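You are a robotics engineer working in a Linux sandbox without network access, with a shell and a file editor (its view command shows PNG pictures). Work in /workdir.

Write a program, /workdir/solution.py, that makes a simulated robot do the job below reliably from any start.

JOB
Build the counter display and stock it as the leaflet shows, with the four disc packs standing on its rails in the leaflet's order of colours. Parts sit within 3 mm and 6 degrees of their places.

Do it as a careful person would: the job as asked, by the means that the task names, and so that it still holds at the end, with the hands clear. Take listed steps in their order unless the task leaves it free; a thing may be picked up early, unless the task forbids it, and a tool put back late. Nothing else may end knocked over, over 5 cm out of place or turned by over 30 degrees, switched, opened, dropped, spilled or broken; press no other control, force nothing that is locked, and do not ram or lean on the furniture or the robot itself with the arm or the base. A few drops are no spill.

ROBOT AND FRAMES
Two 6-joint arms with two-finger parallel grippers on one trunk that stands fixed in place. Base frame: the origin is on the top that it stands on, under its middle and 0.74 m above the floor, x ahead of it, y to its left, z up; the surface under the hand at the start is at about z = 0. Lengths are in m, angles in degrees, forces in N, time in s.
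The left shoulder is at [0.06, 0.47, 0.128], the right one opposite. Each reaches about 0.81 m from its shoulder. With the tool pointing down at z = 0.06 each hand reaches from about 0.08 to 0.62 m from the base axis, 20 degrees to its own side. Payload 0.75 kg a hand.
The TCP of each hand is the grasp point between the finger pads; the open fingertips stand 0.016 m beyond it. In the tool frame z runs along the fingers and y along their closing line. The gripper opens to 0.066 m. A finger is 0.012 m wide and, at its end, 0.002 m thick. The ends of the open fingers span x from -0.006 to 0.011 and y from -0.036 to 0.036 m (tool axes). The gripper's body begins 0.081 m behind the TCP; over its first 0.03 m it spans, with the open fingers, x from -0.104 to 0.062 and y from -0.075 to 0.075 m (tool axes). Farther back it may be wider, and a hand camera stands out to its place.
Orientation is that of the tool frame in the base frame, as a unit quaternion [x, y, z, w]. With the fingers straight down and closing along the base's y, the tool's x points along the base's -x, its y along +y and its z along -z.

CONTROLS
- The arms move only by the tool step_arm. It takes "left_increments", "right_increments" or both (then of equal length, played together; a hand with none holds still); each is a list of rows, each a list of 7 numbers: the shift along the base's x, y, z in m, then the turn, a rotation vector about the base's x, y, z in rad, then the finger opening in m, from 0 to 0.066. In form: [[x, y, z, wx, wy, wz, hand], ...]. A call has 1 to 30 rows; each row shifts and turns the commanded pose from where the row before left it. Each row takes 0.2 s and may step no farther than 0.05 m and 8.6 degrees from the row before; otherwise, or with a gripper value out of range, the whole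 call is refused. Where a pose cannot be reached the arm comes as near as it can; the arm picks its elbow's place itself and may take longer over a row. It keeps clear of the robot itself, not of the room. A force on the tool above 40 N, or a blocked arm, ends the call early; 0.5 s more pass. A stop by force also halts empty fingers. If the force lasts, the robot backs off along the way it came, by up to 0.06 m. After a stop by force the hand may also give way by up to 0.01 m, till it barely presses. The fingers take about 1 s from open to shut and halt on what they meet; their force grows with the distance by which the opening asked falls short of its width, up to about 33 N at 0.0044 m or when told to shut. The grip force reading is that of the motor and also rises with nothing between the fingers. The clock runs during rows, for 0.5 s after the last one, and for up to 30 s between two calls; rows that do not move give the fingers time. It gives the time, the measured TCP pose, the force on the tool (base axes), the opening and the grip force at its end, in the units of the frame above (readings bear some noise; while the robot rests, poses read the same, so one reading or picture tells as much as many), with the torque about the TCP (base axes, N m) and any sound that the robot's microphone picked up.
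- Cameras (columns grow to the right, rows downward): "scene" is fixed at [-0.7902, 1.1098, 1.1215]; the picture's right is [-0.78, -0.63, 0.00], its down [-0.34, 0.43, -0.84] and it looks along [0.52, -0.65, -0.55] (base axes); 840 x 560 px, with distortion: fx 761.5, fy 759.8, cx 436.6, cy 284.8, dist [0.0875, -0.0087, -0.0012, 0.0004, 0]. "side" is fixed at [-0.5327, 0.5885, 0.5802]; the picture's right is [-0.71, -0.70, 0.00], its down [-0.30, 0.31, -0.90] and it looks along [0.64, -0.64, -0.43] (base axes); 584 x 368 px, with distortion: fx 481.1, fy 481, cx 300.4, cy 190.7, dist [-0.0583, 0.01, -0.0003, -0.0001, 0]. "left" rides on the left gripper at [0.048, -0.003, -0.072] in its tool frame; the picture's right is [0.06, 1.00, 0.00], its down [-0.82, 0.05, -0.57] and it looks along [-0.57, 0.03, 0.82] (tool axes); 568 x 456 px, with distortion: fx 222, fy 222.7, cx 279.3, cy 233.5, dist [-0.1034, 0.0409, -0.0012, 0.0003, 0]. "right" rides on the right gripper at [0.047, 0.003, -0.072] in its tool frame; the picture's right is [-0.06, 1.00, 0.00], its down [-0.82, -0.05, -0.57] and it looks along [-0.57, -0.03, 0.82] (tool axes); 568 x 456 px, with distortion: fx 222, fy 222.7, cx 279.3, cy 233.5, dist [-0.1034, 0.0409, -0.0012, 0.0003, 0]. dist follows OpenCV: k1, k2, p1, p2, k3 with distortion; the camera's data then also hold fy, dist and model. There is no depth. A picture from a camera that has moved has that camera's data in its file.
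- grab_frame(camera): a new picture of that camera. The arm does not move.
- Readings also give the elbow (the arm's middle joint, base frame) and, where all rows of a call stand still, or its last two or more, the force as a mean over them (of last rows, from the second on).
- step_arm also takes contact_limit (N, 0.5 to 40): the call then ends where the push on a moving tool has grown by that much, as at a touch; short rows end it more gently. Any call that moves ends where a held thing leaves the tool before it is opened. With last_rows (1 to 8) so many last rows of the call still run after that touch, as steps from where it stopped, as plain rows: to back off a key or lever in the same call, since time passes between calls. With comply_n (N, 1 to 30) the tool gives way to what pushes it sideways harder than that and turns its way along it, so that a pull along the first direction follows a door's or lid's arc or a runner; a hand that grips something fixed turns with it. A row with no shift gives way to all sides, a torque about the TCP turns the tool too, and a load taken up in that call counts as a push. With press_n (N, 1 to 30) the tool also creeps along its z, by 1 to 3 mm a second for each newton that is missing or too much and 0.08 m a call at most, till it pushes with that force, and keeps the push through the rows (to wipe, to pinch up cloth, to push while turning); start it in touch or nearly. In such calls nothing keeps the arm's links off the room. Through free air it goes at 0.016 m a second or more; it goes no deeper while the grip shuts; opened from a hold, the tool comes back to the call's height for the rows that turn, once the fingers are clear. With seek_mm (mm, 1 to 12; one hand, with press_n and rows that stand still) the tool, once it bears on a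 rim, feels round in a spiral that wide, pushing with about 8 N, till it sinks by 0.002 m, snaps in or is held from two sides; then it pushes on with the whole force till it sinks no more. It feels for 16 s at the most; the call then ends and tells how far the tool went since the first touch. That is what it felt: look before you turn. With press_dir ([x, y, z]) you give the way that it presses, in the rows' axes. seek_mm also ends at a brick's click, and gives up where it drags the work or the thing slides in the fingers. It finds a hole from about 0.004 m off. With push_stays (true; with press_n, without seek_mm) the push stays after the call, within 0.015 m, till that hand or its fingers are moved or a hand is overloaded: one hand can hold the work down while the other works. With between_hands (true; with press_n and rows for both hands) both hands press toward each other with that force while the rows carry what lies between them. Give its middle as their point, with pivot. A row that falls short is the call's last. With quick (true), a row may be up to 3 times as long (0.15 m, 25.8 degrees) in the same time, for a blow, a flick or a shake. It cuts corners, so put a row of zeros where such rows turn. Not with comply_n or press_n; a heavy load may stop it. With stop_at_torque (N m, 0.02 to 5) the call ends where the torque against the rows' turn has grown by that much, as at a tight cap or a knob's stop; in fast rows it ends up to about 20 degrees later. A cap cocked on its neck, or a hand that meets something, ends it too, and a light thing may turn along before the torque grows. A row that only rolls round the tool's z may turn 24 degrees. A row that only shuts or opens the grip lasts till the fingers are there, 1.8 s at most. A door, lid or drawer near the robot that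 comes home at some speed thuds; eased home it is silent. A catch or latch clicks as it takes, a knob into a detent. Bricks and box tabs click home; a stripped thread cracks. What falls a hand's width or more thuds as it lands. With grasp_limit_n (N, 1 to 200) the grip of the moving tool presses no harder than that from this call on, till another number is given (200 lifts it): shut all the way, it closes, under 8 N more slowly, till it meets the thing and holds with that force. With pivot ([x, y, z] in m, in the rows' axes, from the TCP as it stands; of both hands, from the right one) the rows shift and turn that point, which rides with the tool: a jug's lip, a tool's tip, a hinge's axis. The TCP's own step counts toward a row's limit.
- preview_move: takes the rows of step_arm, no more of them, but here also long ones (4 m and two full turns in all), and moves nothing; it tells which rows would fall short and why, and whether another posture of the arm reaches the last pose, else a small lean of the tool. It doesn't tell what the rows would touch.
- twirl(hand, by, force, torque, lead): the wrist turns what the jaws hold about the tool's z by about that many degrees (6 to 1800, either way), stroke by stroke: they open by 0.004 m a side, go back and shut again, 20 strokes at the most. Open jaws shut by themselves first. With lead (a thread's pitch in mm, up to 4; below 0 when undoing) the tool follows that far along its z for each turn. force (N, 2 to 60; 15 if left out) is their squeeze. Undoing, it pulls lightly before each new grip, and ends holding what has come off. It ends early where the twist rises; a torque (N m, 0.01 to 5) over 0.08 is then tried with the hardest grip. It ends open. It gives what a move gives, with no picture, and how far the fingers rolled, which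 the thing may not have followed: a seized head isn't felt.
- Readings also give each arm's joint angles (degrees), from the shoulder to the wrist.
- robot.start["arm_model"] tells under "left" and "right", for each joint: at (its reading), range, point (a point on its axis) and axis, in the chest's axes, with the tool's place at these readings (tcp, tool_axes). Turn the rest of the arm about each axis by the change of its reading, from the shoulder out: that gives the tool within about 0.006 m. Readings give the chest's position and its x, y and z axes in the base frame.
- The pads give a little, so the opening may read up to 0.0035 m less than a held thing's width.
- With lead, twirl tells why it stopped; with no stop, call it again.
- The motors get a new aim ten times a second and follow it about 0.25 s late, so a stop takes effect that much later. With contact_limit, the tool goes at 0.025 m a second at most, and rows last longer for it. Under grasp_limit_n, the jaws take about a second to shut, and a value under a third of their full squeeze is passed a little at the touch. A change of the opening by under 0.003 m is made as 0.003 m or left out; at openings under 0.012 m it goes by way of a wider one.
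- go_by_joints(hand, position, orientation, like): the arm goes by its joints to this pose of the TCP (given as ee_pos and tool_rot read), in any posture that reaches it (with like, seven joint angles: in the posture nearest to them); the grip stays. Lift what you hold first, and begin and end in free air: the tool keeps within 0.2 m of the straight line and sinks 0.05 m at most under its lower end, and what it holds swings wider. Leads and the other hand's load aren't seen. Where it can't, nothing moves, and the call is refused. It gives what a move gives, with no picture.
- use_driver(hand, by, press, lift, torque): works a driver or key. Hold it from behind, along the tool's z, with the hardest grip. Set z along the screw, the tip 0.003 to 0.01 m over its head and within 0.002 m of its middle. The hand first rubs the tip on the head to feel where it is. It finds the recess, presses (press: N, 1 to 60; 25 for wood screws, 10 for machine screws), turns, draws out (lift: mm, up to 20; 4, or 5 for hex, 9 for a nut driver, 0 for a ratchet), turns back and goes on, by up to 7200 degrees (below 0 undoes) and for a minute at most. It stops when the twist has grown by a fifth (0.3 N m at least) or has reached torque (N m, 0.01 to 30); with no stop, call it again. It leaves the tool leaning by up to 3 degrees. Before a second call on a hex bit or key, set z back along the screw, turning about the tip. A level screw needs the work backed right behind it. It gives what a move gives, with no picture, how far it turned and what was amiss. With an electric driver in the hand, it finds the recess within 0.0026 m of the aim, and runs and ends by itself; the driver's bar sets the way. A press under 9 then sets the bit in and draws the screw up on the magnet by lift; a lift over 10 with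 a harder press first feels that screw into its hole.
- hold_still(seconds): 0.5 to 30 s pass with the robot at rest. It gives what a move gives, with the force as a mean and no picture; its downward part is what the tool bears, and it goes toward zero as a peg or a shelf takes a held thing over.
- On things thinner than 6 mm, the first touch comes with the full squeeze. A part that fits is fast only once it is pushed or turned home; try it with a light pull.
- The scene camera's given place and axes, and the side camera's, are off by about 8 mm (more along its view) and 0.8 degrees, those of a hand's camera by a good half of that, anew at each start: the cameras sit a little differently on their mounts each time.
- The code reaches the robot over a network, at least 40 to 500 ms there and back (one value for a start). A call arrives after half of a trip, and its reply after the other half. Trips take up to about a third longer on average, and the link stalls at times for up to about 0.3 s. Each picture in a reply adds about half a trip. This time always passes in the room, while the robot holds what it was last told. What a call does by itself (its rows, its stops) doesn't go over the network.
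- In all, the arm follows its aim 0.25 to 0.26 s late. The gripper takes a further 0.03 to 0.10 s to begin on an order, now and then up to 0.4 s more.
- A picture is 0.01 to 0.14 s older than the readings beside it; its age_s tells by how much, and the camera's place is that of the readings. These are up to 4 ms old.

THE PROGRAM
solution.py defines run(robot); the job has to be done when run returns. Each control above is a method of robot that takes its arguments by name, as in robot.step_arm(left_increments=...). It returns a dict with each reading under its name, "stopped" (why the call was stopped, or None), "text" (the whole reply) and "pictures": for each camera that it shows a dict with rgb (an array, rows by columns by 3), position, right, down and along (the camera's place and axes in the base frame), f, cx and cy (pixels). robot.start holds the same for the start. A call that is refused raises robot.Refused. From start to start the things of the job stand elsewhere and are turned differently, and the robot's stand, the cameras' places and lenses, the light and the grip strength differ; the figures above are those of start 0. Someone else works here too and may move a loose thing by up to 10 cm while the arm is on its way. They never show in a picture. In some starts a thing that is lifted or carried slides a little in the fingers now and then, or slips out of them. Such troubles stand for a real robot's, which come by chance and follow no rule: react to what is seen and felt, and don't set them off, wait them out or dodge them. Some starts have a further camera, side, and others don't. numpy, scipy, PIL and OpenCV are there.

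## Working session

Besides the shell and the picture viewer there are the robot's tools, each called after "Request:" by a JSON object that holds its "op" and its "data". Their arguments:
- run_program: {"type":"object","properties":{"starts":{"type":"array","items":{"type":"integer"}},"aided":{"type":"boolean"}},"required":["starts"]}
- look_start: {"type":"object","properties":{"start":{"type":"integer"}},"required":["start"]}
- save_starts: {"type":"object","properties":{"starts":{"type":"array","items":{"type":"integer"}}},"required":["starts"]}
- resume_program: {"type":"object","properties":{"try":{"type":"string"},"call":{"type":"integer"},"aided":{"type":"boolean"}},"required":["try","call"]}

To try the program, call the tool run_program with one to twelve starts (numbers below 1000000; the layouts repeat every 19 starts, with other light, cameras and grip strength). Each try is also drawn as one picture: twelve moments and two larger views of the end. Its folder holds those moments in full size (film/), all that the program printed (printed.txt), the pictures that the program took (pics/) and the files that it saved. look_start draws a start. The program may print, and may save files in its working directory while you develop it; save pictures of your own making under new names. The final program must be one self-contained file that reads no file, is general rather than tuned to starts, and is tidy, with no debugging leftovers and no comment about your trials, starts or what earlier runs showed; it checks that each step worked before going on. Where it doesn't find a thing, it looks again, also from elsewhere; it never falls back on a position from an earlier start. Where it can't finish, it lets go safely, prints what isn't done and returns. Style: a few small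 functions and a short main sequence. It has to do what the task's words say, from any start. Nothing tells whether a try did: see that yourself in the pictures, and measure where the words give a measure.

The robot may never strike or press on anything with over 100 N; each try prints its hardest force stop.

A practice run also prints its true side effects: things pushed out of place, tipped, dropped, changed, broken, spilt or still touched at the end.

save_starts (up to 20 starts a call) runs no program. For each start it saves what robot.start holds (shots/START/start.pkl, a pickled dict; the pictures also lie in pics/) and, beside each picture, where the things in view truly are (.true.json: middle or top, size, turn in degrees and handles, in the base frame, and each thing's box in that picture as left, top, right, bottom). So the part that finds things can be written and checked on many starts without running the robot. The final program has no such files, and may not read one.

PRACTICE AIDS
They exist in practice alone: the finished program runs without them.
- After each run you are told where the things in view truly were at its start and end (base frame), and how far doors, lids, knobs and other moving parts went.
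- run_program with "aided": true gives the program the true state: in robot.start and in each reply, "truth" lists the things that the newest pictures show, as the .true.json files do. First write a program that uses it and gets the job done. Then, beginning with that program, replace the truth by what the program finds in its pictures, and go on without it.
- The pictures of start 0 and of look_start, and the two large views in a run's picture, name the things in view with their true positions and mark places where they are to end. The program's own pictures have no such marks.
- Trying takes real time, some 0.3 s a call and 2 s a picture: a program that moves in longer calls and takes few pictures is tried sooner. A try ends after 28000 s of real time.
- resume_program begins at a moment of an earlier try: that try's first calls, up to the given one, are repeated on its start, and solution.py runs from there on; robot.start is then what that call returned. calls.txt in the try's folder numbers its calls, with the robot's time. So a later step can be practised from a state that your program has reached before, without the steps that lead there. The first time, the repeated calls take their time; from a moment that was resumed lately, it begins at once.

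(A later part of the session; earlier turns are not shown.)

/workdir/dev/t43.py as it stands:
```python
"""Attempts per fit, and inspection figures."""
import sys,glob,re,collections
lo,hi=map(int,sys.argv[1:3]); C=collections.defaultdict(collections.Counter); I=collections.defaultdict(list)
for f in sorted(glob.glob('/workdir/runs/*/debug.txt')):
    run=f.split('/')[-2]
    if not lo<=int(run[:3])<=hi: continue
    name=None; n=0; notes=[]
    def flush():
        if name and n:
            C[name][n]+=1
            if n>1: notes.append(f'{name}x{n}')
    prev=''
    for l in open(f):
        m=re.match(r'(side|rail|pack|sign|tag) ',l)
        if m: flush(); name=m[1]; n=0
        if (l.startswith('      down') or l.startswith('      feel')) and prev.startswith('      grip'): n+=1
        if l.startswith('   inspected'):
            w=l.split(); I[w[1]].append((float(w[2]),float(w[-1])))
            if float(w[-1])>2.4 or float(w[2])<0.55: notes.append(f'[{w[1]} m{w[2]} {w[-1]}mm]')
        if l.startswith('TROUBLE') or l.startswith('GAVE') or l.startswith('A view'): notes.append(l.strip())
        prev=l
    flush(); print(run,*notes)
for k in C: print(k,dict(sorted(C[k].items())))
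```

```bash
cd /workdir; sed -n '/^sign/,/^tag/p' runs/048_start167/debug.txt; python dev/t43.py 42 48
```

```text
sign  0.76 left 0.87 grip 1 left 0.87 grip 1  60 32
   pick sign rest 0.93 [-0.3 -0.3  0.3  0.  -0.   0.1]
   pick sign 0.94 [-0.5 -0.5  0.3 -0.1 -0.1  0.1]
      shut [ 0.2  0.2 -0.2 -0.  -0.2 -0.3] 0.0028
      approach (130, 100, 70, 44)
      display 0.79 [ 0.3  0.9  0.1  0.  -0.   0.1] 0.80 [-0.1  0.1  0.4]
      approach (59, 52, 44)
      display 0.76 [-0.2  0.4  0.1  0.  -0.  -0.2] 0.78 [-0.2 -0.1  0.5] 0.76 [0.7 0.2 0.2]
      grip 0.86 [-1.  -0.9 -2.4 -0.9  0.7  0.9]
      feel [0. 0.] [ 0.6  1.4 33.4  0.4 -0.2 -0.1] 0
      feel [0. 0.] [ 0.7  1.1 32.4  0.6 -0.6 -0.1] 0.2
      push [0. 0.] [-2.5 -0.6 25.4  0.3  0.8  0.3]
      feel [0. 0.] [-0.  -0.7 21.   0.2 -0.  -0. ] 2.2
      feel [0. 0.] [ 0.2 -0.1 16.9  0.3 -0.1  0. ] 2.5
      feel [0. 0.] [ 0.4 -0.4 10.8  0.1 -0.  -0. ] 3.0
      feel [0. 0.] [ 0.5  0.   5.4  0.2 -0.1 -0.2] 2.4
      feel [0. 0.] [ 1.1  0.   0.8  0.1 -0.2 -0. ] 2.2
      feel [0. 0.] [ 1.   0.   0.1  0.2 -0.4 -0.2] 2.4
      display 0.75 [ 0.1 -0.2  0.2 -0.1 -0.  -0.1] 0.75 [-0.1 -0.   0.4] 0.82 [ 0.3 -0.1 -0.6]
      grip 0.77 [ 3.8 -0.3  2.7 -0.2 -4.8 -0.1]
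   set sign [ 2.2 -0.2  1.5 -0.  -4.4  0. ] 9.8
      display 0.39 [ 0.2 -0.3 -0.1  0.  -0.   0.3] 0.31 [ 4.7 -0.1 -1.2] 0.59 [ 0.3 -0.   0.2]
      grip 0.82 [-2.1  0.8 -0.6  0.9  4.7  0.2]
      feel [0. 0.] [ 0.5  0.6 33.7  0.   0.3  0. ] 0
      feel [0. 0.] [ 0.7  0.7 28.4  0.1  0.   0.1] 0.3
      feel [0. 0.] [ 0.1  1.3 24.   0.1  0.   0.1] 0.2
      feel [0. 0.] [-0.2  1.2 20.7  0.2  0.   0.2] 0.5
      feel [0. 0.] [ 0.2  1.3 16.8  0.3 -0.2  0.1] 1.4
      feel [0. 0.] [-0.   0.7 10.4  0.4 -0.2  0.1] 1.9
      feel [0. 0.] [-0.5  0.9  4.8  0.5 -0.4  0.1] 1.2
      feel [0. 0.] [-0.2  1.5  3.6  0.6 -0.5  0.1] 0.9
      push [0. 0.] [-1.4  2.8 -0.8  0.6 -0.1  0.5]
      feel [0. 0.] [ 0.4  2.4  1.2  0.6 -0.4  0.5] 2.7
      display 0.46 [ 1.5 -0.2  0.2  0.  -0.  -0.4] 0.35 [0.5 0.  0.4] 0.58 [-0.4 -0.  -0.2]
      grip 0.86 [-0.5 -0.1 -0.9 -0.2  0.8  1.4]
   set sign [-3.6  3.3 -2.9 -0.   1.5  1.6] 8.6
      display 0.65 [-1.6  0.3 -0.4 -0.1  0.   0.3] 0.74 [-0.2  0.4  0.2] 0.70 [ 0.4 -0.8 -0.4]
      grip 0.86 [-0.4 -0.3  0.9 -0.3 -0.4 -1.2]
      feel [0. 0.] [-0.6  1.1 32.6  0.4  0.1 -0. ] 0
      feel [0. 0.] [ 0.3  0.1 25.8  0.2 -0.2 -0.3] 0.0
      feel [0. 0.] [-0.2  0.6 18.5  0.3 -0.1  0.1] 0.0
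      feel [0. 0.] [ 0.5  0.1 15.5  0.4 -0.1 -0. ] 0.0
      feel [0. 0.] [-0.  -0.  10.5  0.5 -0.1 -0.1] 1.0
      feel [0. 0.] [ 0.7  0.   6.8  0.6 -0.3 -0.3] 1.0
      feel [0. 0.] [ 1.1 -0.3  3.5  0.4 -0.5 -0.2] 1.7
      feel [0. 0.] [ 1.8 -0.1 -0.   0.3 -0.9 -0.3] 2.5
      feel [0. 0.] [ 1.2  0.5  0.2  0.5 -0.7 -0.1] 2.5
      feel [0. 0.] [ 0.8  0.1  0.2  0.7 -1.  -0.1] 2.6
      display 0.66 [-0.1 -0.5 -0.2  0.  -0.  -0. ] 0.72 [-1.1  0.5  1.8] 0.67 [-1.  -0.2 -0.4]
      grip 0.86 [-0.6 -0.2  0.  -0.2  0.4  0. ]
   set sign [-2.7 -0.2  1.   0.1  0.6 -0. ] 3.0
      display 0.71 [-0.5  0.2 -0.1  0.   0.  -0.2] 0.78 [-0.   0.1  0.3] 0.73 [ 1.1 -0.2  0.3]
   inspected sign 0.92 [-0.1 -0.3  0.  -0.2 -0.1 -0. ] 0.4
CHECKPOINT 506 fit 8
tag   0.77 left 1.00 grip 5 left 0.77 grip 5  9 16
042_start109
042_start110
042_start111 TROUBLE 492 8 the sign did not go in signx3 signx3
042_start112
042_start83
042_start96
043_start113
043_start114 tagx2
043_start115
043_start116
043_start117
043_start118
043_start119
043_start120
044_start121 packx2
044_start122 signx2
044_start123
044_start124 sidex2
044_start125
044_start126 [pack m0.9 3.5mm] [pack m0.86 3.4mm] [pack m0.84 3.4mm]
044_start127
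044_start128 TROUBLE 109 0 the left arm was stopped: stopped in row 3 (left hand): the held thing left the tool; the commanded pose is now the measured one
044_start129
044_start130
044_start131
046_start142
046_start143
046_start144 sidex2
046_start145
046_start146
046_start147
046_start148 packx2
046_start149 [pack m0.84 2.5mm]
046_start150
046_start158
048_start167 packx2 signx3
side {1: 70, 2: 2}
rail {1: 72}
pack {1: 142, 2: 3}
sign {1: 33, 2: 1, 3: 3}
tag {1: 35, 2: 1}
```

```bash
cd /workdir && for r in 044_start122 042_start111; do echo == $r; sed -n '/^sign/,/^tag/p' runs/$r/debug.txt | grep -v "^      approach" | cut -c1-110 | head -75; done; echo; grep -h -B2 "set sign" runs/04[2-8]*/debug.txt | grep -v '^--' | paste - - - | sed 's/  */ /g' | cut -c1-220
```

```text
== 044_start122
sign  0.89 left 0.94 grip 2 left 0.94 grip 2  58 54
   pick sign rest 0.89 [-0.   0.5 -0.1  0.   0.1 -0.1]
   pick sign 0.87 [-0.3  0.5 -0.1  0.   0.3 -0.1]
      shut [ 0.4 -1.9  0.8  0.4  0.1  0.7] 0.0027
      display 0.73 [ 0.3  0.1  0.  -0.   0.  -0.2] 0.73 [-0.1  0.   0.1]
      display 0.7 [ 0.  -0.4 -0.6  0.1  0.   0.2] 0.77 [-0.1  0.7  0.5] 0.77 [ 0.4 -0.5 -0.1]
      grip 0.86 [ 1.9 -0.9  0.3  0.2 -0.2  0.3]
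      feel [0. 0.] [-0.8  1.8 32.8  0.1  0.   0.3] 0
      feel [0. 0.] [ 0.  -0.5 28.2 -0.   0.2 -0.1] 0.0
      feel [0. 0.] [ 0.4 -1.  19.8 -0.2  0.  -0.1] 0.2
      feel [0. 0.] [ 0.8 -0.7 14.9  0.1 -0.1 -0.2] 0.0
      feel [0. 0.] [-1.5 -0.8  8.2 -0.1  0.3 -0.2] 0.0
      feel [0. 0.] [ 0.2 -0.4  4.8  0.  -0.1  0. ] 0.0
      feel [0. 0.] [ 1.5  0.   1.4  0.  -0.5 -0. ] 0.8
      feel [0. 0.] [ 2.1  0.7  1.4  0.2 -0.5 -0. ] 1.5
      feel [0. 0.] [ 0.1  0.3  1.4  0.3 -0.5  0.1] 2.2
      display 0.59 [-0.5 -0.  -0.1 -0.   0.   0.3] 0.66 [-0.   0.7  0.4] 0.74 [-0.9 -0.5  0.3]
      grip 0.86 [ 3.2 -0.5  1.6  0.2 -0.4  0.2]
   set sign [ 2.7 -0.6  3.1  0.3 -0.5 -0.3] 4.4
      display 0.7 [ 0.5  0.1  0.2 -0.1 -0.1 -0.2] 0.71 [-0.3  0.3  1. ] 0.72 [ 0.2 -0.2  0.1]
      grip 0.81 [-5.4  0.9 -4.   0.1  0.3 -0.2]
      feel [0. 0.] [ 1.1 -0.4 30.8  0.1  0.1  0.1] 0
      feel [0. 0.] [-0.7 -0.1 25.2 -0.2  0.1 -0.2] 0.0
      feel [0. 0.] [-0.8 -0.2 18.1 -0.3  0.2 -0. ] 0.0
      feel [0. 0.] [-0.9 -0.  11.9  0.   0.1  0. ] 0.0
      feel [0. 0.] [-0.5  0.   6.7  0.1 -0.  -0.1] 0.0
      feel [0. 0.] [-0.1 -0.6  0.5 -0.  -0.  -0.2] 0.0
      display 0.67 [-0.3  0.3 -0.1 -0.1  0.  -0.1] 0.71 [-0.5  0.2  0.8] 0.69 [ 0.1 -0.1  0. ]
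      grip 0.79 [-0.3  0.  -0.4 -0.   0.  -0.2]
   set sign [-1.1 -1.  -1.5  0.   0.3 -0.1] 2.3
      display 0.71 [-0.4 -0.6 -0.2 -0.1 -0.  -0. ] 0.75 [-0.   0.3  0.5] 0.73 [ 0.5 -0.2  0.2]
   inspected sign 0.84 [0.3 0.1 0.1 0.3 0.1 0.1] 0.5
CHECKPOINT 436 fit 8
tag   0.39 left 0.92 grip 0 left 0.42 grip 0  7 18
== 042_start111
sign  0.64 left 0.87 grip 1 left 0.74 grip 1  60 44
   pick sign rest 0.9 [-0.   0.1  0.4  0.2 -0.1 -0.3]
   pick sign 0.89 [-0.1  0.2  0.4  0.2 -0.2 -0.3]
      shut [-1.   0.   1.8  0.  -0.2  0.1] 0.0028
      display 0.77 [-0.1  0.8  0.  -0.  -0.   0. ] 0.78 [-0. -0. -0.]
      display 0.67 [ 0.2 -0.5 -0.1 -0.1 -0.  -0.2] 0.76 [-0.2 -0.3  0.3] 0.67 [ 1.9 -0.1  0.2]
      grip 0.54 [ 0.9  0.3  1.5 -1.5 -1.3  0.1]
      feel [0. 0.] [ 2.   1.8 39.7  0.3 -0.8  0.2] 0
      push [0. 0.] [-0.7  1.8 39.4  0.9 -0.7  0.4]
      feel [-0.1 -0.2] [-3.  -0.4 25.9 -0.3  1.  -0. ] 3.4
      feel [-0.1 -0.2] [-0.6  0.5 25.7  0.3 -0.2 -0.1] 0.0
      push [-0.1 -0.2] [-0.5  0.8 25.3  0.4 -0.2  0.1]
      feel [ 0.2 -1. ] [ 1.   0.5 25.2  0.7 -0.5 -0. ] 2.4
      push [ 0.2 -1. ] [-0.5  1.1 25.1  0.8 -0.5  0.2]
      feel [-0.1 -1.3] [ 1.4  0.4 25.   0.7 -0.7 -0.1] 4.0
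      push [-0.1 -1.3] [-0.6  0.7 24.9  0.7 -0.5  0.5]
      display 0.69 [-0.4 -0.1 -0.3 -0.1 -0.   0.1] 0.74 [ 0.  -0.  -0.1] 0.70 [ 2.1 -0.2  0.5]
      grip 0.54 [-0.2 -0.3  1.7 -0.6  0.   0.1]
   set sign [-0.8  0.1 26.8 -0.1  0.2 -0. ] 27.1
      display 0.66 [-0.4 -0.1  0.3 -0.  -0.1  0. ] 0.67 [-0.5  0.2  1. ] 0.70 [ 1.2 -0.2  0.7]
      grip 0.53 [ 2.   0.1 -1.6  0.1 -0.6 -0.3]
      feel [0. 0.] [ 1.3 -0.1 34.9  0.1 -0.3 -0.2] 0
      feel [0. 0.] [ 0.9 -0.3 32.   0.2 -0.4 -0.4] 0.9
      feel [0. 0.] [ 0.2  0.2 25.8  0.2 -0.4 -0.2] 2.0
      feel [0. 0.] [ 1.4  1.4 25.2  0.6 -0.9  0.2] 1.4
      push [0. 0.] [ 0.1  0.5 25.2  0.8 -0.7 -0.1]
      feel [-0.2 -0.4] [ 1.9  0.9 24.7  0.6 -1.  -0. ] 3.6
      push [-0.2 -0.4] [-0.9  0.9 25.1  0.6 -0.7  0.2]
      feel [-0.4 -0.6] [ 0.8  0.6 25.   0.6 -1.  -0.2] 4.0
      push [-0.4 -0.6] [-0.7  0.6 24.8  1.  -0.9  0. ]
      feel [-0.5 -1. ] [ 0.8  0.3 24.8  0.8 -1.2  0.1] 4.0
      push [-0.5 -1. ] [-1.7  0.4 24.9  0.9 -0.9  0.1]
      display 0.62 [-1.1  0.   0.3  0.1 -0.1  0. ] 0.61 [0.1 0.1 0.2] 0.69 [0.  0.1 0.8]
      grip 0.57 [ 0.2  0.2  0.4  0.3  0.5 -0.2]
   set sign [-1.3  0.4 24.9  0.5  0.5  0. ] 26.0
      display 0.64 [ 0.5 -0.4 -0.5 -0.1  0.   0.1] 0.69 [ 0.1  0.1 -0.4] 0.59 [-0.1 -0.5 -1. ]
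      grip 0.54 [ 0.4 -1.4 -0.4 -1.2  0.2  0.5]
      feel [0. 0.] [ 1.  -1.  31.5  0.  -0.2 -0.3] 0
      feel [0. 0.] [ 1.1 -0.3 26.4  0.1 -0.2 -0.2] 0.0
      feel [0. 0.] [ 0.9 -0.2 25.3  0.1 -0.2 -0.2] 0.0
      push [0. 0.] [ 0.5  0.6 25.   0.4 -0.4  0.1]
      feel [-0.6  0.5] [ 2.   0.8 25.   0.1 -0.9 -0.2] 2.0
      push [-0.6  0.5] [-0.9  0.7 24.8  0.3 -0.5  0. ]
      feel [-0.9 -0.1] [ 3.3  0.8 24.4  0.4 -1.4 -0.4] 3.9
      push [-0.9 -0.1] [-1.6  0.1 24.9  0.3 -0.7  0.2]
      feel [-1.  -0.1] [ 1.5  0.4 24.5  0.3 -1.3 -0.3] 4.0
      push [-1.  -0.1] [-0.1  1.  24.7  0.4 -0.9  0.3]
      display 0.66 [-0.2  0.5  0.2 -0.1 -0.   0.2] 0.64 [-0.6  0.1  1.2] 0.83 [-0.1 -0.2  0.3]
      grip 0.46 [ 1.  -1.1 -2.9 -1.2 -1.2 -0. ]
   set sign [ 1.  -1.  21.5 -1.  -1.3  0. ] 24.1
Looking again, as the sign did not go in.
CHECKPOINT 492 trouble
TROUBLE 492 8 the sign did not go in
      display 0.79 [ 1.2  0.   0.5  0.   0.1 -0. ] 0.80 [-0.  -0.   0.2]
   inspected pack 0.9 [ 0.6 -0.2  0.2  0.3  0.4  0.2] 0.9
   inspected pack 0.95 [ 0.9 -0.2  0.4 -0.2  0.4  0.4] 1.2
   inspected pack 0.86 [ 0.4 -0.1 -0.6  0.9  0.5  0.5] 0.9
   inspected pack 0.9 [-0.6 -0.1 -0.2 -0.3  0.3  0.1] 0.8
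sign  0.74 left 1.00 grip 1 left 0.74 grip 1  1 44
      display 0.79 [-1.2  0.4 -0.1 -0.   0.  -0.1] 0.79 [ 0.1 -0.1 -0.3]
      display 0.74 [-0.3 -0.2 -0.1 -0.  -0.1  0.1] 0.73 [ 0.1 -0.1 -0.4] 0.83 [ 1.1 -0.   0.8]
      grip 0.57 [-0.1  2.6  2.6  2.5  1.2  0. ]
      feel [0. 0.] [-0.1  0.4 31.  -0.  -0.2 -0. ] 0
      feel [0. 0.] [-1.1  0.5 25.3  0.3  0.1 -0.1] 0.0
      feel [0. 0.] [ 2.4  0.1 23.9  0.7 -0.6 -0.2] 0.0
      push [0. 0.] [ 1.9  0.5 23.9  0.9 -0.8 -0.1]
      feel [-0.4  0. ] [ 3.2  1.2 23.6  0.5 -1.3  0.2] 1.8
      push [-0.4  0. ] [ 0.6  1.1 23.7  0.7 -1.   0.4]
      feel [-0.4 -0.1] [ 2.2  0.5 23.7  0.7 -1.1 -0.1] 3.7
      push [-0.4 -0.1] [-0.8  0.6 23.8  0.7 -0.9  0. ]
      feel [-0.6 -0.3] [ 2.8  0.8 23.6  0.8 -1.5 -0.1] 4.0
      push [-0.6 -0.3] [-0.6  0.8 23.6  0.9 -1.   0.1]
      display 0.55 [-1.1 -0.2  0.2  0.  -0.  -0.1] 0.57 [0.1 0.  0.2] 0.64 [ 0.3 -1.6 -3.9]
      grip 0.62 [ -3.1  -2.1 -11.6  -1.3  -0.2  -0.2]
   set sign [-3.6 -0.7 11.7 -0.9 -0.   0.1] 12.1

 display 0.68 [ 0.8 0.3 0.1 -0.1 -0. -0.2] 0.58 [-1.4 -0.4 1.1] 0.80 [ 0. 0.3 -0.2]	 grip 0.82 [ 1.1 0.3 0.1 0.1 -0.2 -0.1]	 set sign [ 0.1 -0.2 0.3 0.3 -0. -0. ] 0.7
 display 0.67 [ 0. -0.5 0.2 -0. -0.1 0.2] 0.63 [-0. 0.3 0.2] 0.82 [ 0.3 -0.3 -0.3]	 grip 0.79 [ 0.1 0.5 1.7 0.1 -0.3 0.1]	 set sign [ 0. -0.3 1.7 0.2 -0.4 -0. ] 2.5
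 display 0.69 [-0.4 -0.1 -0.3 -0.1 -0. 0.1] 0.74 [ 0. -0. -0.1] 0.70 [ 2.1 -0.2 0.5]	 grip 0.54 [-0.2 -0.3 1.7 -0.6 0. 0.1]	 set sign [-0.8 0.1 26.8 -0.1 0.2 -0. ] 27.1
 display 0.62 [-1.1 0. 0.3 0.1 -0.1 0. ] 0.61 [0.1 0.1 0.2] 0.69 [0. 0.1 0.8]	 grip 0.57 [ 0.2 0.2 0.4 0.3 0.5 -0.2]	 set sign [-1.3 0.4 24.9 0.5 0.5 0. ] 26.0
 display 0.66 [-0.2 0.5 0.2 -0.1 -0. 0.2] 0.64 [-0.6 0.1 1.2] 0.83 [-0.1 -0.2 0.3]	 grip 0.46 [ 1. -1.1 -2.9 -1.2 -1.2 -0. ]	 set sign [ 1. -1. 21.5 -1. -1.3 0. ] 24.1
 display 0.55 [-1.1 -0.2 0.2 0. -0. -0.1] 0.57 [0.1 0. 0.2] 0.64 [ 0.3 -1.6 -3.9]	 grip 0.62 [ -3.1 -2.1 -11.6 -1.3 -0.2 -0.2]	 set sign [-3.6 -0.7 11.7 -0.9 -0. 0.1] 12.1
 display 0.65 [-0.6 0. -0.1 0.1 -0. 0.2] 0.62 [-0. 0. -0.2] 0.74 [ 0.8 -0.3 0.6]	 grip 0.84 [-1. 3.3 -5.2 3.1 0.3 0.1]	 set sign [-2.4 5. 20.7 3.6 0.3 0.3] 21.3
 display 0.7 [-0.2 -0.1 -0.1 -0.1 0.1 0. ] 0.74 [-0.3 -0.1 0.1] 0.74 [ 1. -0.3 0.8]	 grip 0.84 [-1.3 -0.1 -1.7 -0.1 0.3 -0.3]	 set sign [-0.4 0.2 0.3 0.1 0. -0. ] 0.5
 display 0.62 [-0.5 -0.2 0.3 0. 0.1 0.1] 0.73 [-0.2 0.2 0.1] 0.57 [ 0.7 -0.2 -0.3]	 grip 0.81 [-0.5 0.2 -0.3 0. 0.5 -0.1]	 set sign [-0.7 -0.2 -0.6 -0.1 0.3 -0. ] 1.2
 display 0.66 [-0. 0. -0.2 0. -0.1 -0. ] 0.73 [0.2 0.7 0.5] 0.79 [ 0.1 -0.6 0.1]	 grip 0.81 [-0. -0.6 0.7 -0. -0.2 -0.1]	 set sign [ 0.6 -1. 1.9 0. -0. -0.1] 2.2
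 display 0.69 [-0.7 -0.5 0.4 -0. -0. 0.2] 0.70 [0.1 0.2 0.5] 0.74 [ 0.2 -0.2 -0.2]	 grip 0.81 [ 0.3 0. 0. 0.2 -0.2 0.1]	 set sign [-0.1 -0.1 0.2 0.1 0.3 0. ] 0.9
 display 0.68 [ 0.6 -0. 0.2 -0.1 -0. 0.1] 0.80 [0.6 0.3 0.3] 0.70 [-0.1 -0.1 0.5]	 grip 0.84 [-0.9 -0. -0.5 -0.4 -0. -0.1]	 set sign [ 0. -0.1 -0.1 -0.6 -0.2 -0. ] 0.6
 display 0.63 [ 0.3 0.5 0. -0. 0. 0.2] 0.51 [1.6 0.4 0.1] 0.77 [-0.3 -0.3 0.2]	 grip 0.79 [-0.2 0.3 0.5 0.2 0.1 -0. ]	 set sign [ 0.6 -0.4 0.7 -0.1 0. -0.3] 1.2
 display 0.68 [-0.4 0.1 -0. -0.1 0. 0.1] 0.67 [-0.1 0.1 0.2] 0.73 [ 0.7 -0.2 -0.1]	 grip 0.82 [-0.8 -0. -0.6 0. 0.7 -0. ]	 set sign [ 0.1 0. 0. -0.5 0.1 -0.1] 0.6
 display 0.71 [ 0.2 -0.3 0.3 0.1 -0. 0.1] 0.74 [-0. -0.2 0.1] 0.69 [ 0.3 0.4 -0.1]	 grip 0.87 [-0.6 -0.4 1.2 -0.1 0.4 0.2]	 set sign [-1.1 -0.1 0.8 -0.1 0.3 0.1] 1.6
 display 0.69 [-0.5 0.4 -0.1 -0.1 -0. -0.1] 0.61 [-1.6 0.2 0.1] 0.75 [ 0.1 -0.1 0.2]	 grip 0.81 [-1.1 -0.3 -0.9 -0.1 0.4 -0.1]	 set sign [-1.6 -0.9 -1.6 -0. 0.6 -0.1] 2.9
 display 0.66 [-0.5 -0.3 0.3 0.1 -0. -0.1] 0.65 [-0.2 0.7 0.5] 0.76 [ 0.3 -0.3 0.4]	 grip 0.87 [-0.3 -0.3 0.4 -0.1 -0.2 -0.2]	 set sign [-1.8 0.1 0.2 -0.4 0.3 -0. ] 1.8
 display 0.6 [-0.2 -0.1 0.1 -0. -0.1 0. ] 0.65 [-0. -0.3 0.2] 0.68 [-1. 0.2 -1.3]	 grip 0.84 [ 1. 0.2 0.5 0.1 -0.6 0.1]	 set sign [ 0.8 -0.1 0.9 0.2 -0.6 0.1] 1.9
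 display 0.7 [-0.3 0.1 0.6 -0.1 0. 0. ] 0.70 [-0.1 0. 0.6] 0.76 [ 0. -0.4 -0.7]	 grip 0.79 [-0.6 0. -0.1 -0.1 0.2 0.1]	 set sign [ 0.5 0.3 0.7 0.5 -0.3 0.1] 1.2
 display 0.7 [ 0. 0.2 0.4 -0.1 -0. 0.1] 0.67 [ 0.7 0.4 -0.2] 0.78 [-0.1 -0.4 0. ]	 grip 0.86 [-0.3 -0.1 -1.3 0.2 -0. -0.2]	 set sign [-1.1 -0.7 -1.6 0.2 0.2 -0. ] 2.1
 display 0.59 [-0.5 -0. -0.1 -0. 0. 0.3] 0.66 [-0. 0.7 0.4] 0.74 [-0.9 -0.5 0.3]	 grip 0.86 [ 3.2 -0.5 1.6 0.2 -0.4 0.2]	 set sign [ 2.7 -0.6 3.1 0.3 -0.5 -0.3] 4.4
 display 0.67 [-0.3 0.3 -0.1 -0.1 0. -0.1] 0.71 [-0.5 0.2 0.8] 0.69 [ 0.1 -0.1 0. ]	 grip 0.79 [-0.3 0. -0.4 -0. 0. -0.2]	 set sign [-1.1 -1. -1.5 0. 0.3 -0.1] 2.3
 display 0.61 [ 0. -0.2 0. 0. 0. -0.1] 0.77 [-0.5 0.5 -0.4] 0.68 [ 0.5 -0.2 0.8]	 grip 0.87 [-0.4 -0.2 0.2 -0.2 0.1 -0.3]	 set sign [-0.1 -0.4 0.3 -0.2 0.1 0. ] 0.5
 display 0.67 [-0.4 -0. 0.7 0.1 -0.1 -0.1] 0.68 [0. 0.1 0.6] 0.74 [ 0.5 -0. -0.5]	 grip 0.79 [ 0.2 0.1 0.8 0.3 -0. -0. ]	 set sign [ 1.2 -0.2 0.5 0.1 -0.4 -0.1] 1.5
 display 0.64 [ 0.6 -0.2 0.1 0. -0. 0. ] 0.61 [ 0. -0.3 0.5] 0.74 [-0.3 0.4 -0.2]	 grip 0.85 [ 0.6 -0.2 0.2 -0.2 -0.2 0. ]	 set sign [ 0.6 0.2 0.3 0. -0.1 0. ] 0.8
 display 0.58 [ 0.2 0.1 -0. 0. -0. -0.1] 0.53 [-0.1 0.3 0.9] 0.72 [-0.4 -0.4 -0.1]	 grip 0.77 [-0.3 -0. 0.2 0.3 0.3 -0.2]	 set sign [-0.5 -0.6 0.4 0.1 0.2 0.1] 1.2
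 display 0.71 [-0.4 0.2 0.4 -0.1 0. -0.2] 0.77 [0.1 0.3 0.8] 0.68 [0.1 0. 0.2]	 grip 0.84 [ 1. -0.1 -1.8 1.1 -0.1 -0.4]	 set sign [ 0.5 -0.1 -0.5 0.6 0.1 0. ] 0.8
 display 0.5 [ 0.8 0.2 -0.1 -0.2 0.1 0.3] 0.55 [-0.6 2.3 0.5] 0.70 [ 0. -0.4 0.1]	 grip 0.79 [ 0. 0.5 -0.3 -0. 0.3 0.1]	 set sign [ 0.1 -0.5 0.5 0.2 0.1 -0. ] 1.0
 display 0.66 [ 0.4 -0.1 0.1 0. 0. 0. ] 0.67 [-0.1 0. 0.2] 0.72 [ 1.2 -0.3 -0.5]	 grip 0.86 [-0.1 0.3 0.1 0.2 0.1 -0.1]	 set sign [ 0.5 -0.3 -0.1 -0.2 -0. -0.1] 0.7
 display 0.64 [-0.8 0.2 0.1 -0.1 0. -0. ] 0.63 [-0.2 0.5 0.3] 0.74 [ 0.5 -0.4 0.2]	 grip 0.81 [-0.1 -0. 0.6 -0.1 -0.1 -0. ]	 set sign [ 0.8 -0.6 1.1 -0.7 -0.5 0. ] 2.1
 display 0.73 [0.2 0.4 0.3 0.1 0. 0.1] 0.72 [ 0. -0. 0.1] 0.83 [-0.4 -0.1 -0.3]	 grip 0.86 [ 0.4 -0.1 0.2 -0. -0.3 0.1]	 set sign [-0.2 0.3 0.7 -0. -0. 0. ] 0.8
 display 0.68 [-0.4 0.5 -0. 0.2 -0.1 -0. ] 0.70 [-0.6 0. -0.2] 0.75 [ 0.1 -0. 0.1]	 grip 0.85 [ 0.4 -0.1 -3.2 0. 0.1 -0. ]	 set sign [ 0.8 0.7 1. 0.4 -0. -0. ] 1.3
 display 0.71 [ 0.3 -0.2 0.4 -0.1 -0.1 0. ] 0.69 [-0. -0. 0.4] 0.86 [ 0. -0.4 -0.7]	 grip 0.83 [-0.2 -0.1 0.6 0. 0.1 -0.2]	 set sign [ 0.2 -0.1 0.2 0. -0.1 -0.1] 0.5
 display 0.69 [ 0.3 -0.2 -0.3 -0. -0. 0.1] 0.75 [ 0.3 -0.2 0.7] 0.71 [-0.3 0.3 -0.1]	 grip 0.85 [-0.4 0.1 -0.2 -0.1 0.2 -0.3]	 set sign [-0.6 0.2 0.1 -0.4 0.1 0.1] 0.7
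 display 0.62 [ 0.5 0.2 -0.2 -0.1 -0.1 -0. ] 0.59 [-0.2 0.5 0.5] 0.75 [ 0.1 -0.5 0. ]	 grip 0.86 [-0.5 0.1 0.3 0.2 0.2 0.1]	 set sign [-1.5 -0.3 0.6 0.3 0.3 0.3] 2.1
 display 0.65 [ 0.2 -0.4 0.1 0. 0.1 -0.3] 0.80 [ 1.3 0. -1.2] 0.68 [0. 0.1 0.2]	 grip 0.87 [ 0.6 0.1 2. -0.2 -0.9 -0.1]	 set sign [ 0.1 0.7 1.2 -0. -1.1 0.4] 3.4
 display 0.62 [ 0.1 0. -0.3 0.1 0.1 0.4] 0.64 [-0.4 0.6 1. ] 0.80 [ 0.6 -0.9 0.6]	 grip 0.83 [-0.4 0. -0.1 0.2 0.2 0.4]	 set sign [-0.3 -0.3 0.2 0.3 0. -0.1] 0.7
 display 0.67 [ 0.2 0. -0.2 0. 0. -0. ] 0.70 [-0.9 0.1 1.2] 0.73 [ 0.2 -0.1 0. ]	 grip 0.85 [-0.6 -0.3 -0.6 -0.2 0. 0.2]	 set sign [-0.2 -0. -0.2 -0.3 -0.2 0.1] 0.5
 display 0.58 [-0.3 -0.3 0.1 0.1 0. 0.1] 0.63 [-0.1 0.7 0.6] 0.69 [-1.1 -0.7 0.1]	 grip 0.89 [ 0.2 0.2 -0.4 -0.2 -0.5 -0.2]	 set sign [-1.5 0.9 -0.4 -0.1 -0.2 -0.3] 2.4
 display 0.71 [ 0. 0.3 -0.1 -0. -0. -0.1] 0.70 [ 0. 0.3 -0.1] 0.76 [ 0.1 -0.1 0.3]	 grip 0.87 [-0.2 -0.1 0.4 -0.3 -0.2 0.2]	 set sign [-0.4 0.1 0.2 -0.2 0.2 0. ] 0.6
 display 0.65 [ 0.3 -0.1 0. -0. 0.1 -0.2] 0.66 [-0. -0.1 0.1] 0.68 [-0.1 0.1 -0.5]	 grip 0.85 [ 1.2 0.3 -0.1 0.1 -0.3 0. ]	 set sign [-0. 0. 0.3 -0.1 0. -0. ] 0.4
 display 0.75 [ 0.1 -0.2 0.2 -0.1 -0. -0.1] 0.75 [-0.1 -0. 0.4] 0.82 [ 0.3 -0.1 -0.6]	 grip 0.77 [ 3.8 -0.3 2.7 -0.2 -4.8 -0.1]	 set sign [ 2.2 -0.2 1.5 -0. -4.4 0. ] 9.8
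 display 0.46 [ 1.5 -0.2 0.2 0. -0. -0.4] 0.35 [0.5 0. 0.4] 0.58 [-0.4 -0. -0.2]	 grip 0.86 [-0.5 -0.1 -0.9 -0.2 0.8 1.4]	 set sign [-3.6 3.3 -2.9 -0. 1.5 1.6] 8.6
 display 0.66 [-0.1 -0.5 -0.2 0. -0. -0. ] 0.72 [-1.1 0.5 1.8] 0.67 [-1. -0.2 -0.4]	 grip 0.86 [-0.6 -0.2 0. -0.2 0.4 0. ]	 set sign [-2.7 -0.2 1. 0.1 0.6 -0. ] 3.0
```

```bash
cd /workdir && cat src/h_plan.py | sed -n 1,110p; grep -n "FAIR\b.*=\|GOOD\b.*=\|^LOOSE\|^FLAT\|def refine" -A0 src/*.py; sed -n '/^def refine/,/^def /p' src/g_find.py; ls runs/048_start167/my | tail -45 | tr '\n' ' '
```

```text
# ---------------------------------------------------------------- choosing grips

class Grip:
    """The tool's pose in a part's frame, the width that it holds and the openings for coming and going.

    A final grip can set the part in; a flat one takes it by its edges where it lies on its face.
    """

    def __init__(self, tool, width, cost, play, spare, final=False, flat=False):
        self.tool, self.width, self.cost, self.final, self.flat = tool, width * MM, cost, final, flat
        self.loose, self.snug = (width + play) * MM, (width + min(play, spare)) * MM


def grips(shape, width, closing, spots, tilts, liked=0, final=True, play=14, spare=8, bite=7):
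    """Grips across a part, the fingertips `bite` beyond one of the spots and tilted about their closing line."""
    found, across = [], {"x": turn("z", 90), "y": np.eye(4), "z": turn("x", 90)}[closing]
    for (rank, spot), tilt, flip in itertools.product(enumerate(spots), tilts, (0, 180)):
        tool = shift(*spot) @ across @ turn("y", tilt) @ DOWN @ turn("z", flip) @ shift(-5, 0, bite - 17)
        if shape.distance(carry(tool, PALM_POINTS)).min() > 0.01:
            found.append(Grip(tool, width, 0.1 * (rank > 0) + abs(tilt - liked) / 300, play, spare, final))
    return found


def edge_grips(shape, normal, closing, *spans):
    """Grips across the edges of a part that lies flat; each span is a width and its middle in the part's plane."""
    found, axes = [], np.eye(3)
    n, y = "xyz".index(normal), axes["xyz".index(closing)]
    for (width, *middle), face, flip, tilt in itertools.product(spans, (1, -1), (1, -1), (0, -20, 20, -40, 40)):
        tool = pose(np.c_[np.cross(flip * y, face * axes[n]), flip * y, face * axes[n]], np.insert(middle, n, 0) * MM)
        tool = tool @ shift(z=shape.high[n] / MM) @ turn("y", tilt) @ shift(-6, 0, -17)
        found.append(Grip(tool, width, 0.2 + abs(tilt) / 100, min(10, WIDE / MM - width), 6, flat=True))
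    return found


def spins(step):
    """The turns that leave a part looking the same: end for end, and in steps about its x."""
    return [turn("z", flip) @ turn("x", roll) for flip in (0, 180) for roll in range(0, 360, step)]


GRIPS = {
    BASE: grips(BASE, 18.2, "x", [(-110.9, 0, -2), (110.9, 0, -2)], range(-30, 31, 15), play=4.5),
    SIDE: [*grips(SIDE, 9, "x", [(0, -10, 16)], range(-70, 31, 10), -20),
           *grips(SIDE, 9, "x", [(0, 50, 78), (0, 50, 50), (0, -10, 20)], range(-90, 91, 15), final=False),
           *edge_grips(SIDE, "x", "y", (30, 50, 55), (30, 50, 80)),
           *edge_grips(SIDE, "x", "z", (47, -10, 8.5))],
    RAIL: [*grips(RAIL, 18, "y", [(0, 0, -1)], range(-45, 46, 15)),
           *grips(RAIL, 18, "y", [(-41.5, 0, -1), (41.5, 0, -1)], range(-60, 61, 15), final=False)],
    DISC: [*grips(DISC, 20, "x", [(0, 0, 19)], [0], play=12),
           *edge_grips(DISC, "x", "y", (60, 0, 21))],
    SIGN: [*grips(SIGN, 4, "y", [(0, 0, 42), (-30, 0, 42), (30, 0, 42)], range(-60, 61, 15)),
           *grips(SIGN, 4, "y", [(-65, 0, 42), (65, 0, 42)], range(-60, 61, 15), final=False),
           *edge_grips(SIGN, "y", "z", (60, -15, 30), (60, 15, 30), (60, -50, 30), (60, 50, 30))],
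    TAG: [*grips(TAG, 4, "y", [(0, 0, 18)], range(-20, 21, 10), play=10, spare=4),
          *grips(TAG, 4, "y", [(0, 0, -6)], (-135, -120, 120, 135, 180), final=False),
          *grips(TAG, 4, "y", [(-17, 0, 10)], (-90, -120), final=False),
          *grips(TAG, 4, "y", [(17, 0, 10)], (90, 120), final=False),
          *edge_grips(TAG, "y", "x", (44, 0, 12), (16, 0, -7)),
          *edge_grips(TAG, "y", "z", (41, 0, 5.5), (26, -15, 13), (26, 15, 13))]}
LIKENESSES = {BASE: [np.eye(4)], SIDE: [np.eye(4)], TAG: [np.eye(4)],
              RAIL: spins(15), DISC: spins(10), SIGN: spins(360)}
# How far (mm) each part is lifted to come clear, and how far back along the fingers a hand comes from and goes to.
HOVER = {BASE: 0, SIDE: 28, RAIL: 30, DISC: 28, SIGN: 44, TAG: 28}
BACK = shift(z=-50)
Hold = collections.namedtuple("Hold", "arm grip score place")
Way = collections.namedtuple("Way", "score first last meeting")


def ease(arm, stations, things):
    """How comfortably the arm takes these poses and openings: 1 at best, 0 where it cannot."""
    joints = np.array([arm.model.joints(tool) for tool, _ in stations])
    reach = min(1.0, min(margin(q) for q in joints) / 15, (joints[:, 2].min() - 10) / 35)
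    lean = 1 + stations[0][0][2, 2]
    if reach <= 0 or lean > 1.2 or np.ptp(joints, axis=0).max() > 60:
        return 0.0
    room = 1.0
    for q, (_, opening) in zip(joints, stations):
        room = min(room, (arm.clearance(q, opening, things) - 0.0015) / 0.008) if room > 0 else 0.0
    return reach * math.sqrt(max(room, 0)) * (1 - 0.25 * lean)


def entry(shape):
    """The pose, from its place, at which a part is let go. The tag, too short for the fingers, drops the last bit."""
    return shift(z=-4) @ turn("x", 9) @ shift(z=15) if shape is TAG else np.eye(4)


def best_hold(arm, grip, part, place, things, setting):
    """An arm's grip on a part at a place, in the most comfortable of the part's like poses there."""
    best, opening = Hold(arm, grip, 0.0, place), grip.snug if setting else grip.loose
    for likeness in LIKENESSES[part.shape]:
        tool = (place @ entry(part.shape) if setting else place) @ likeness @ grip.tool
        if (1 - grip.cost) * (0.75 - 0.25 * tool[2, 2]) > best.score:
            stations = [(tool, opening), (tool @ shift(z=-25), opening), (tool @ BACK, opening),
                        (shift(z=HOVER[part.shape]) @ tool, grip.width)]
            score = (1 - grip.cost) * ease(arm, stations, things)
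            if score > best.score:
                best = Hold(arm, grip, score, place @ likeness)
    return best


def holds(arms, part, place, things, setting):
    """All holds that can set a part in at a place, or that can pick it up from there or have done so."""
    holding = [Hold(arm, arm.chosen, 1.0, place) for arm in arms if arm.load is part and not setting]
    found = holding or [best_hold(arm, grip, part, place, things, setting)
                        for arm in arms for grip in GRIPS[part.shape] if grip.final or not setting]
    return [hold for hold in found if hold.score > 0]


def meeting(part, giver, taker, likeness, things):
src/g_find.py:14:FAIR, GOOD = 0.45, 0.62
--
src/g_find.py:135:def refine(pictures, things, sizes, others):
def refine(pictures, things, sizes, others):
    """Moves things together to where the pictures show them nearby, and returns how well they match there."""
    motion, match, _ = align(pictures, things, doubt(pose(place=things[0].middle), sizes), others)
    if match > FAIR:
        move(things, motion)
    return match


def find(pictures, votes, things, rests, slack, others):
126_base.jpg 127_sign.jpg 128_base.jpg 129_sign.jpg 130_base.jpg 131_base.jpg 132_base.jpg 133_sign.jpg 134_base.jpg 135_base.jpg 136_base.jpg 137_sign.jpg 138_base.jpg 139_base.jpg 140_base.jpg 141_sign.jpg 142_base.jpg 143_base.jpg 144_base.jpg 145_sign.jpg 146_base.jpg 147_sign.jpg 148_rack.jpg 149_tag.jpg 150_base.jpg 151_base.jpg 152_base.jpg 153_base.jpg 154_tag.jpg 155_tag.jpg 156_tag.jpg 157_tag.jpg 158_tag.jpg 159_tag.jpg 160_tag.jpg 161_base.jpg 162_base.jpg 163_base.jpg 164_tag.jpg 165_base.jpg 166_pack.jpg 167_pack.jpg 168_pack.jpg 169_pack.jpg 170_sign.jpg 
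```

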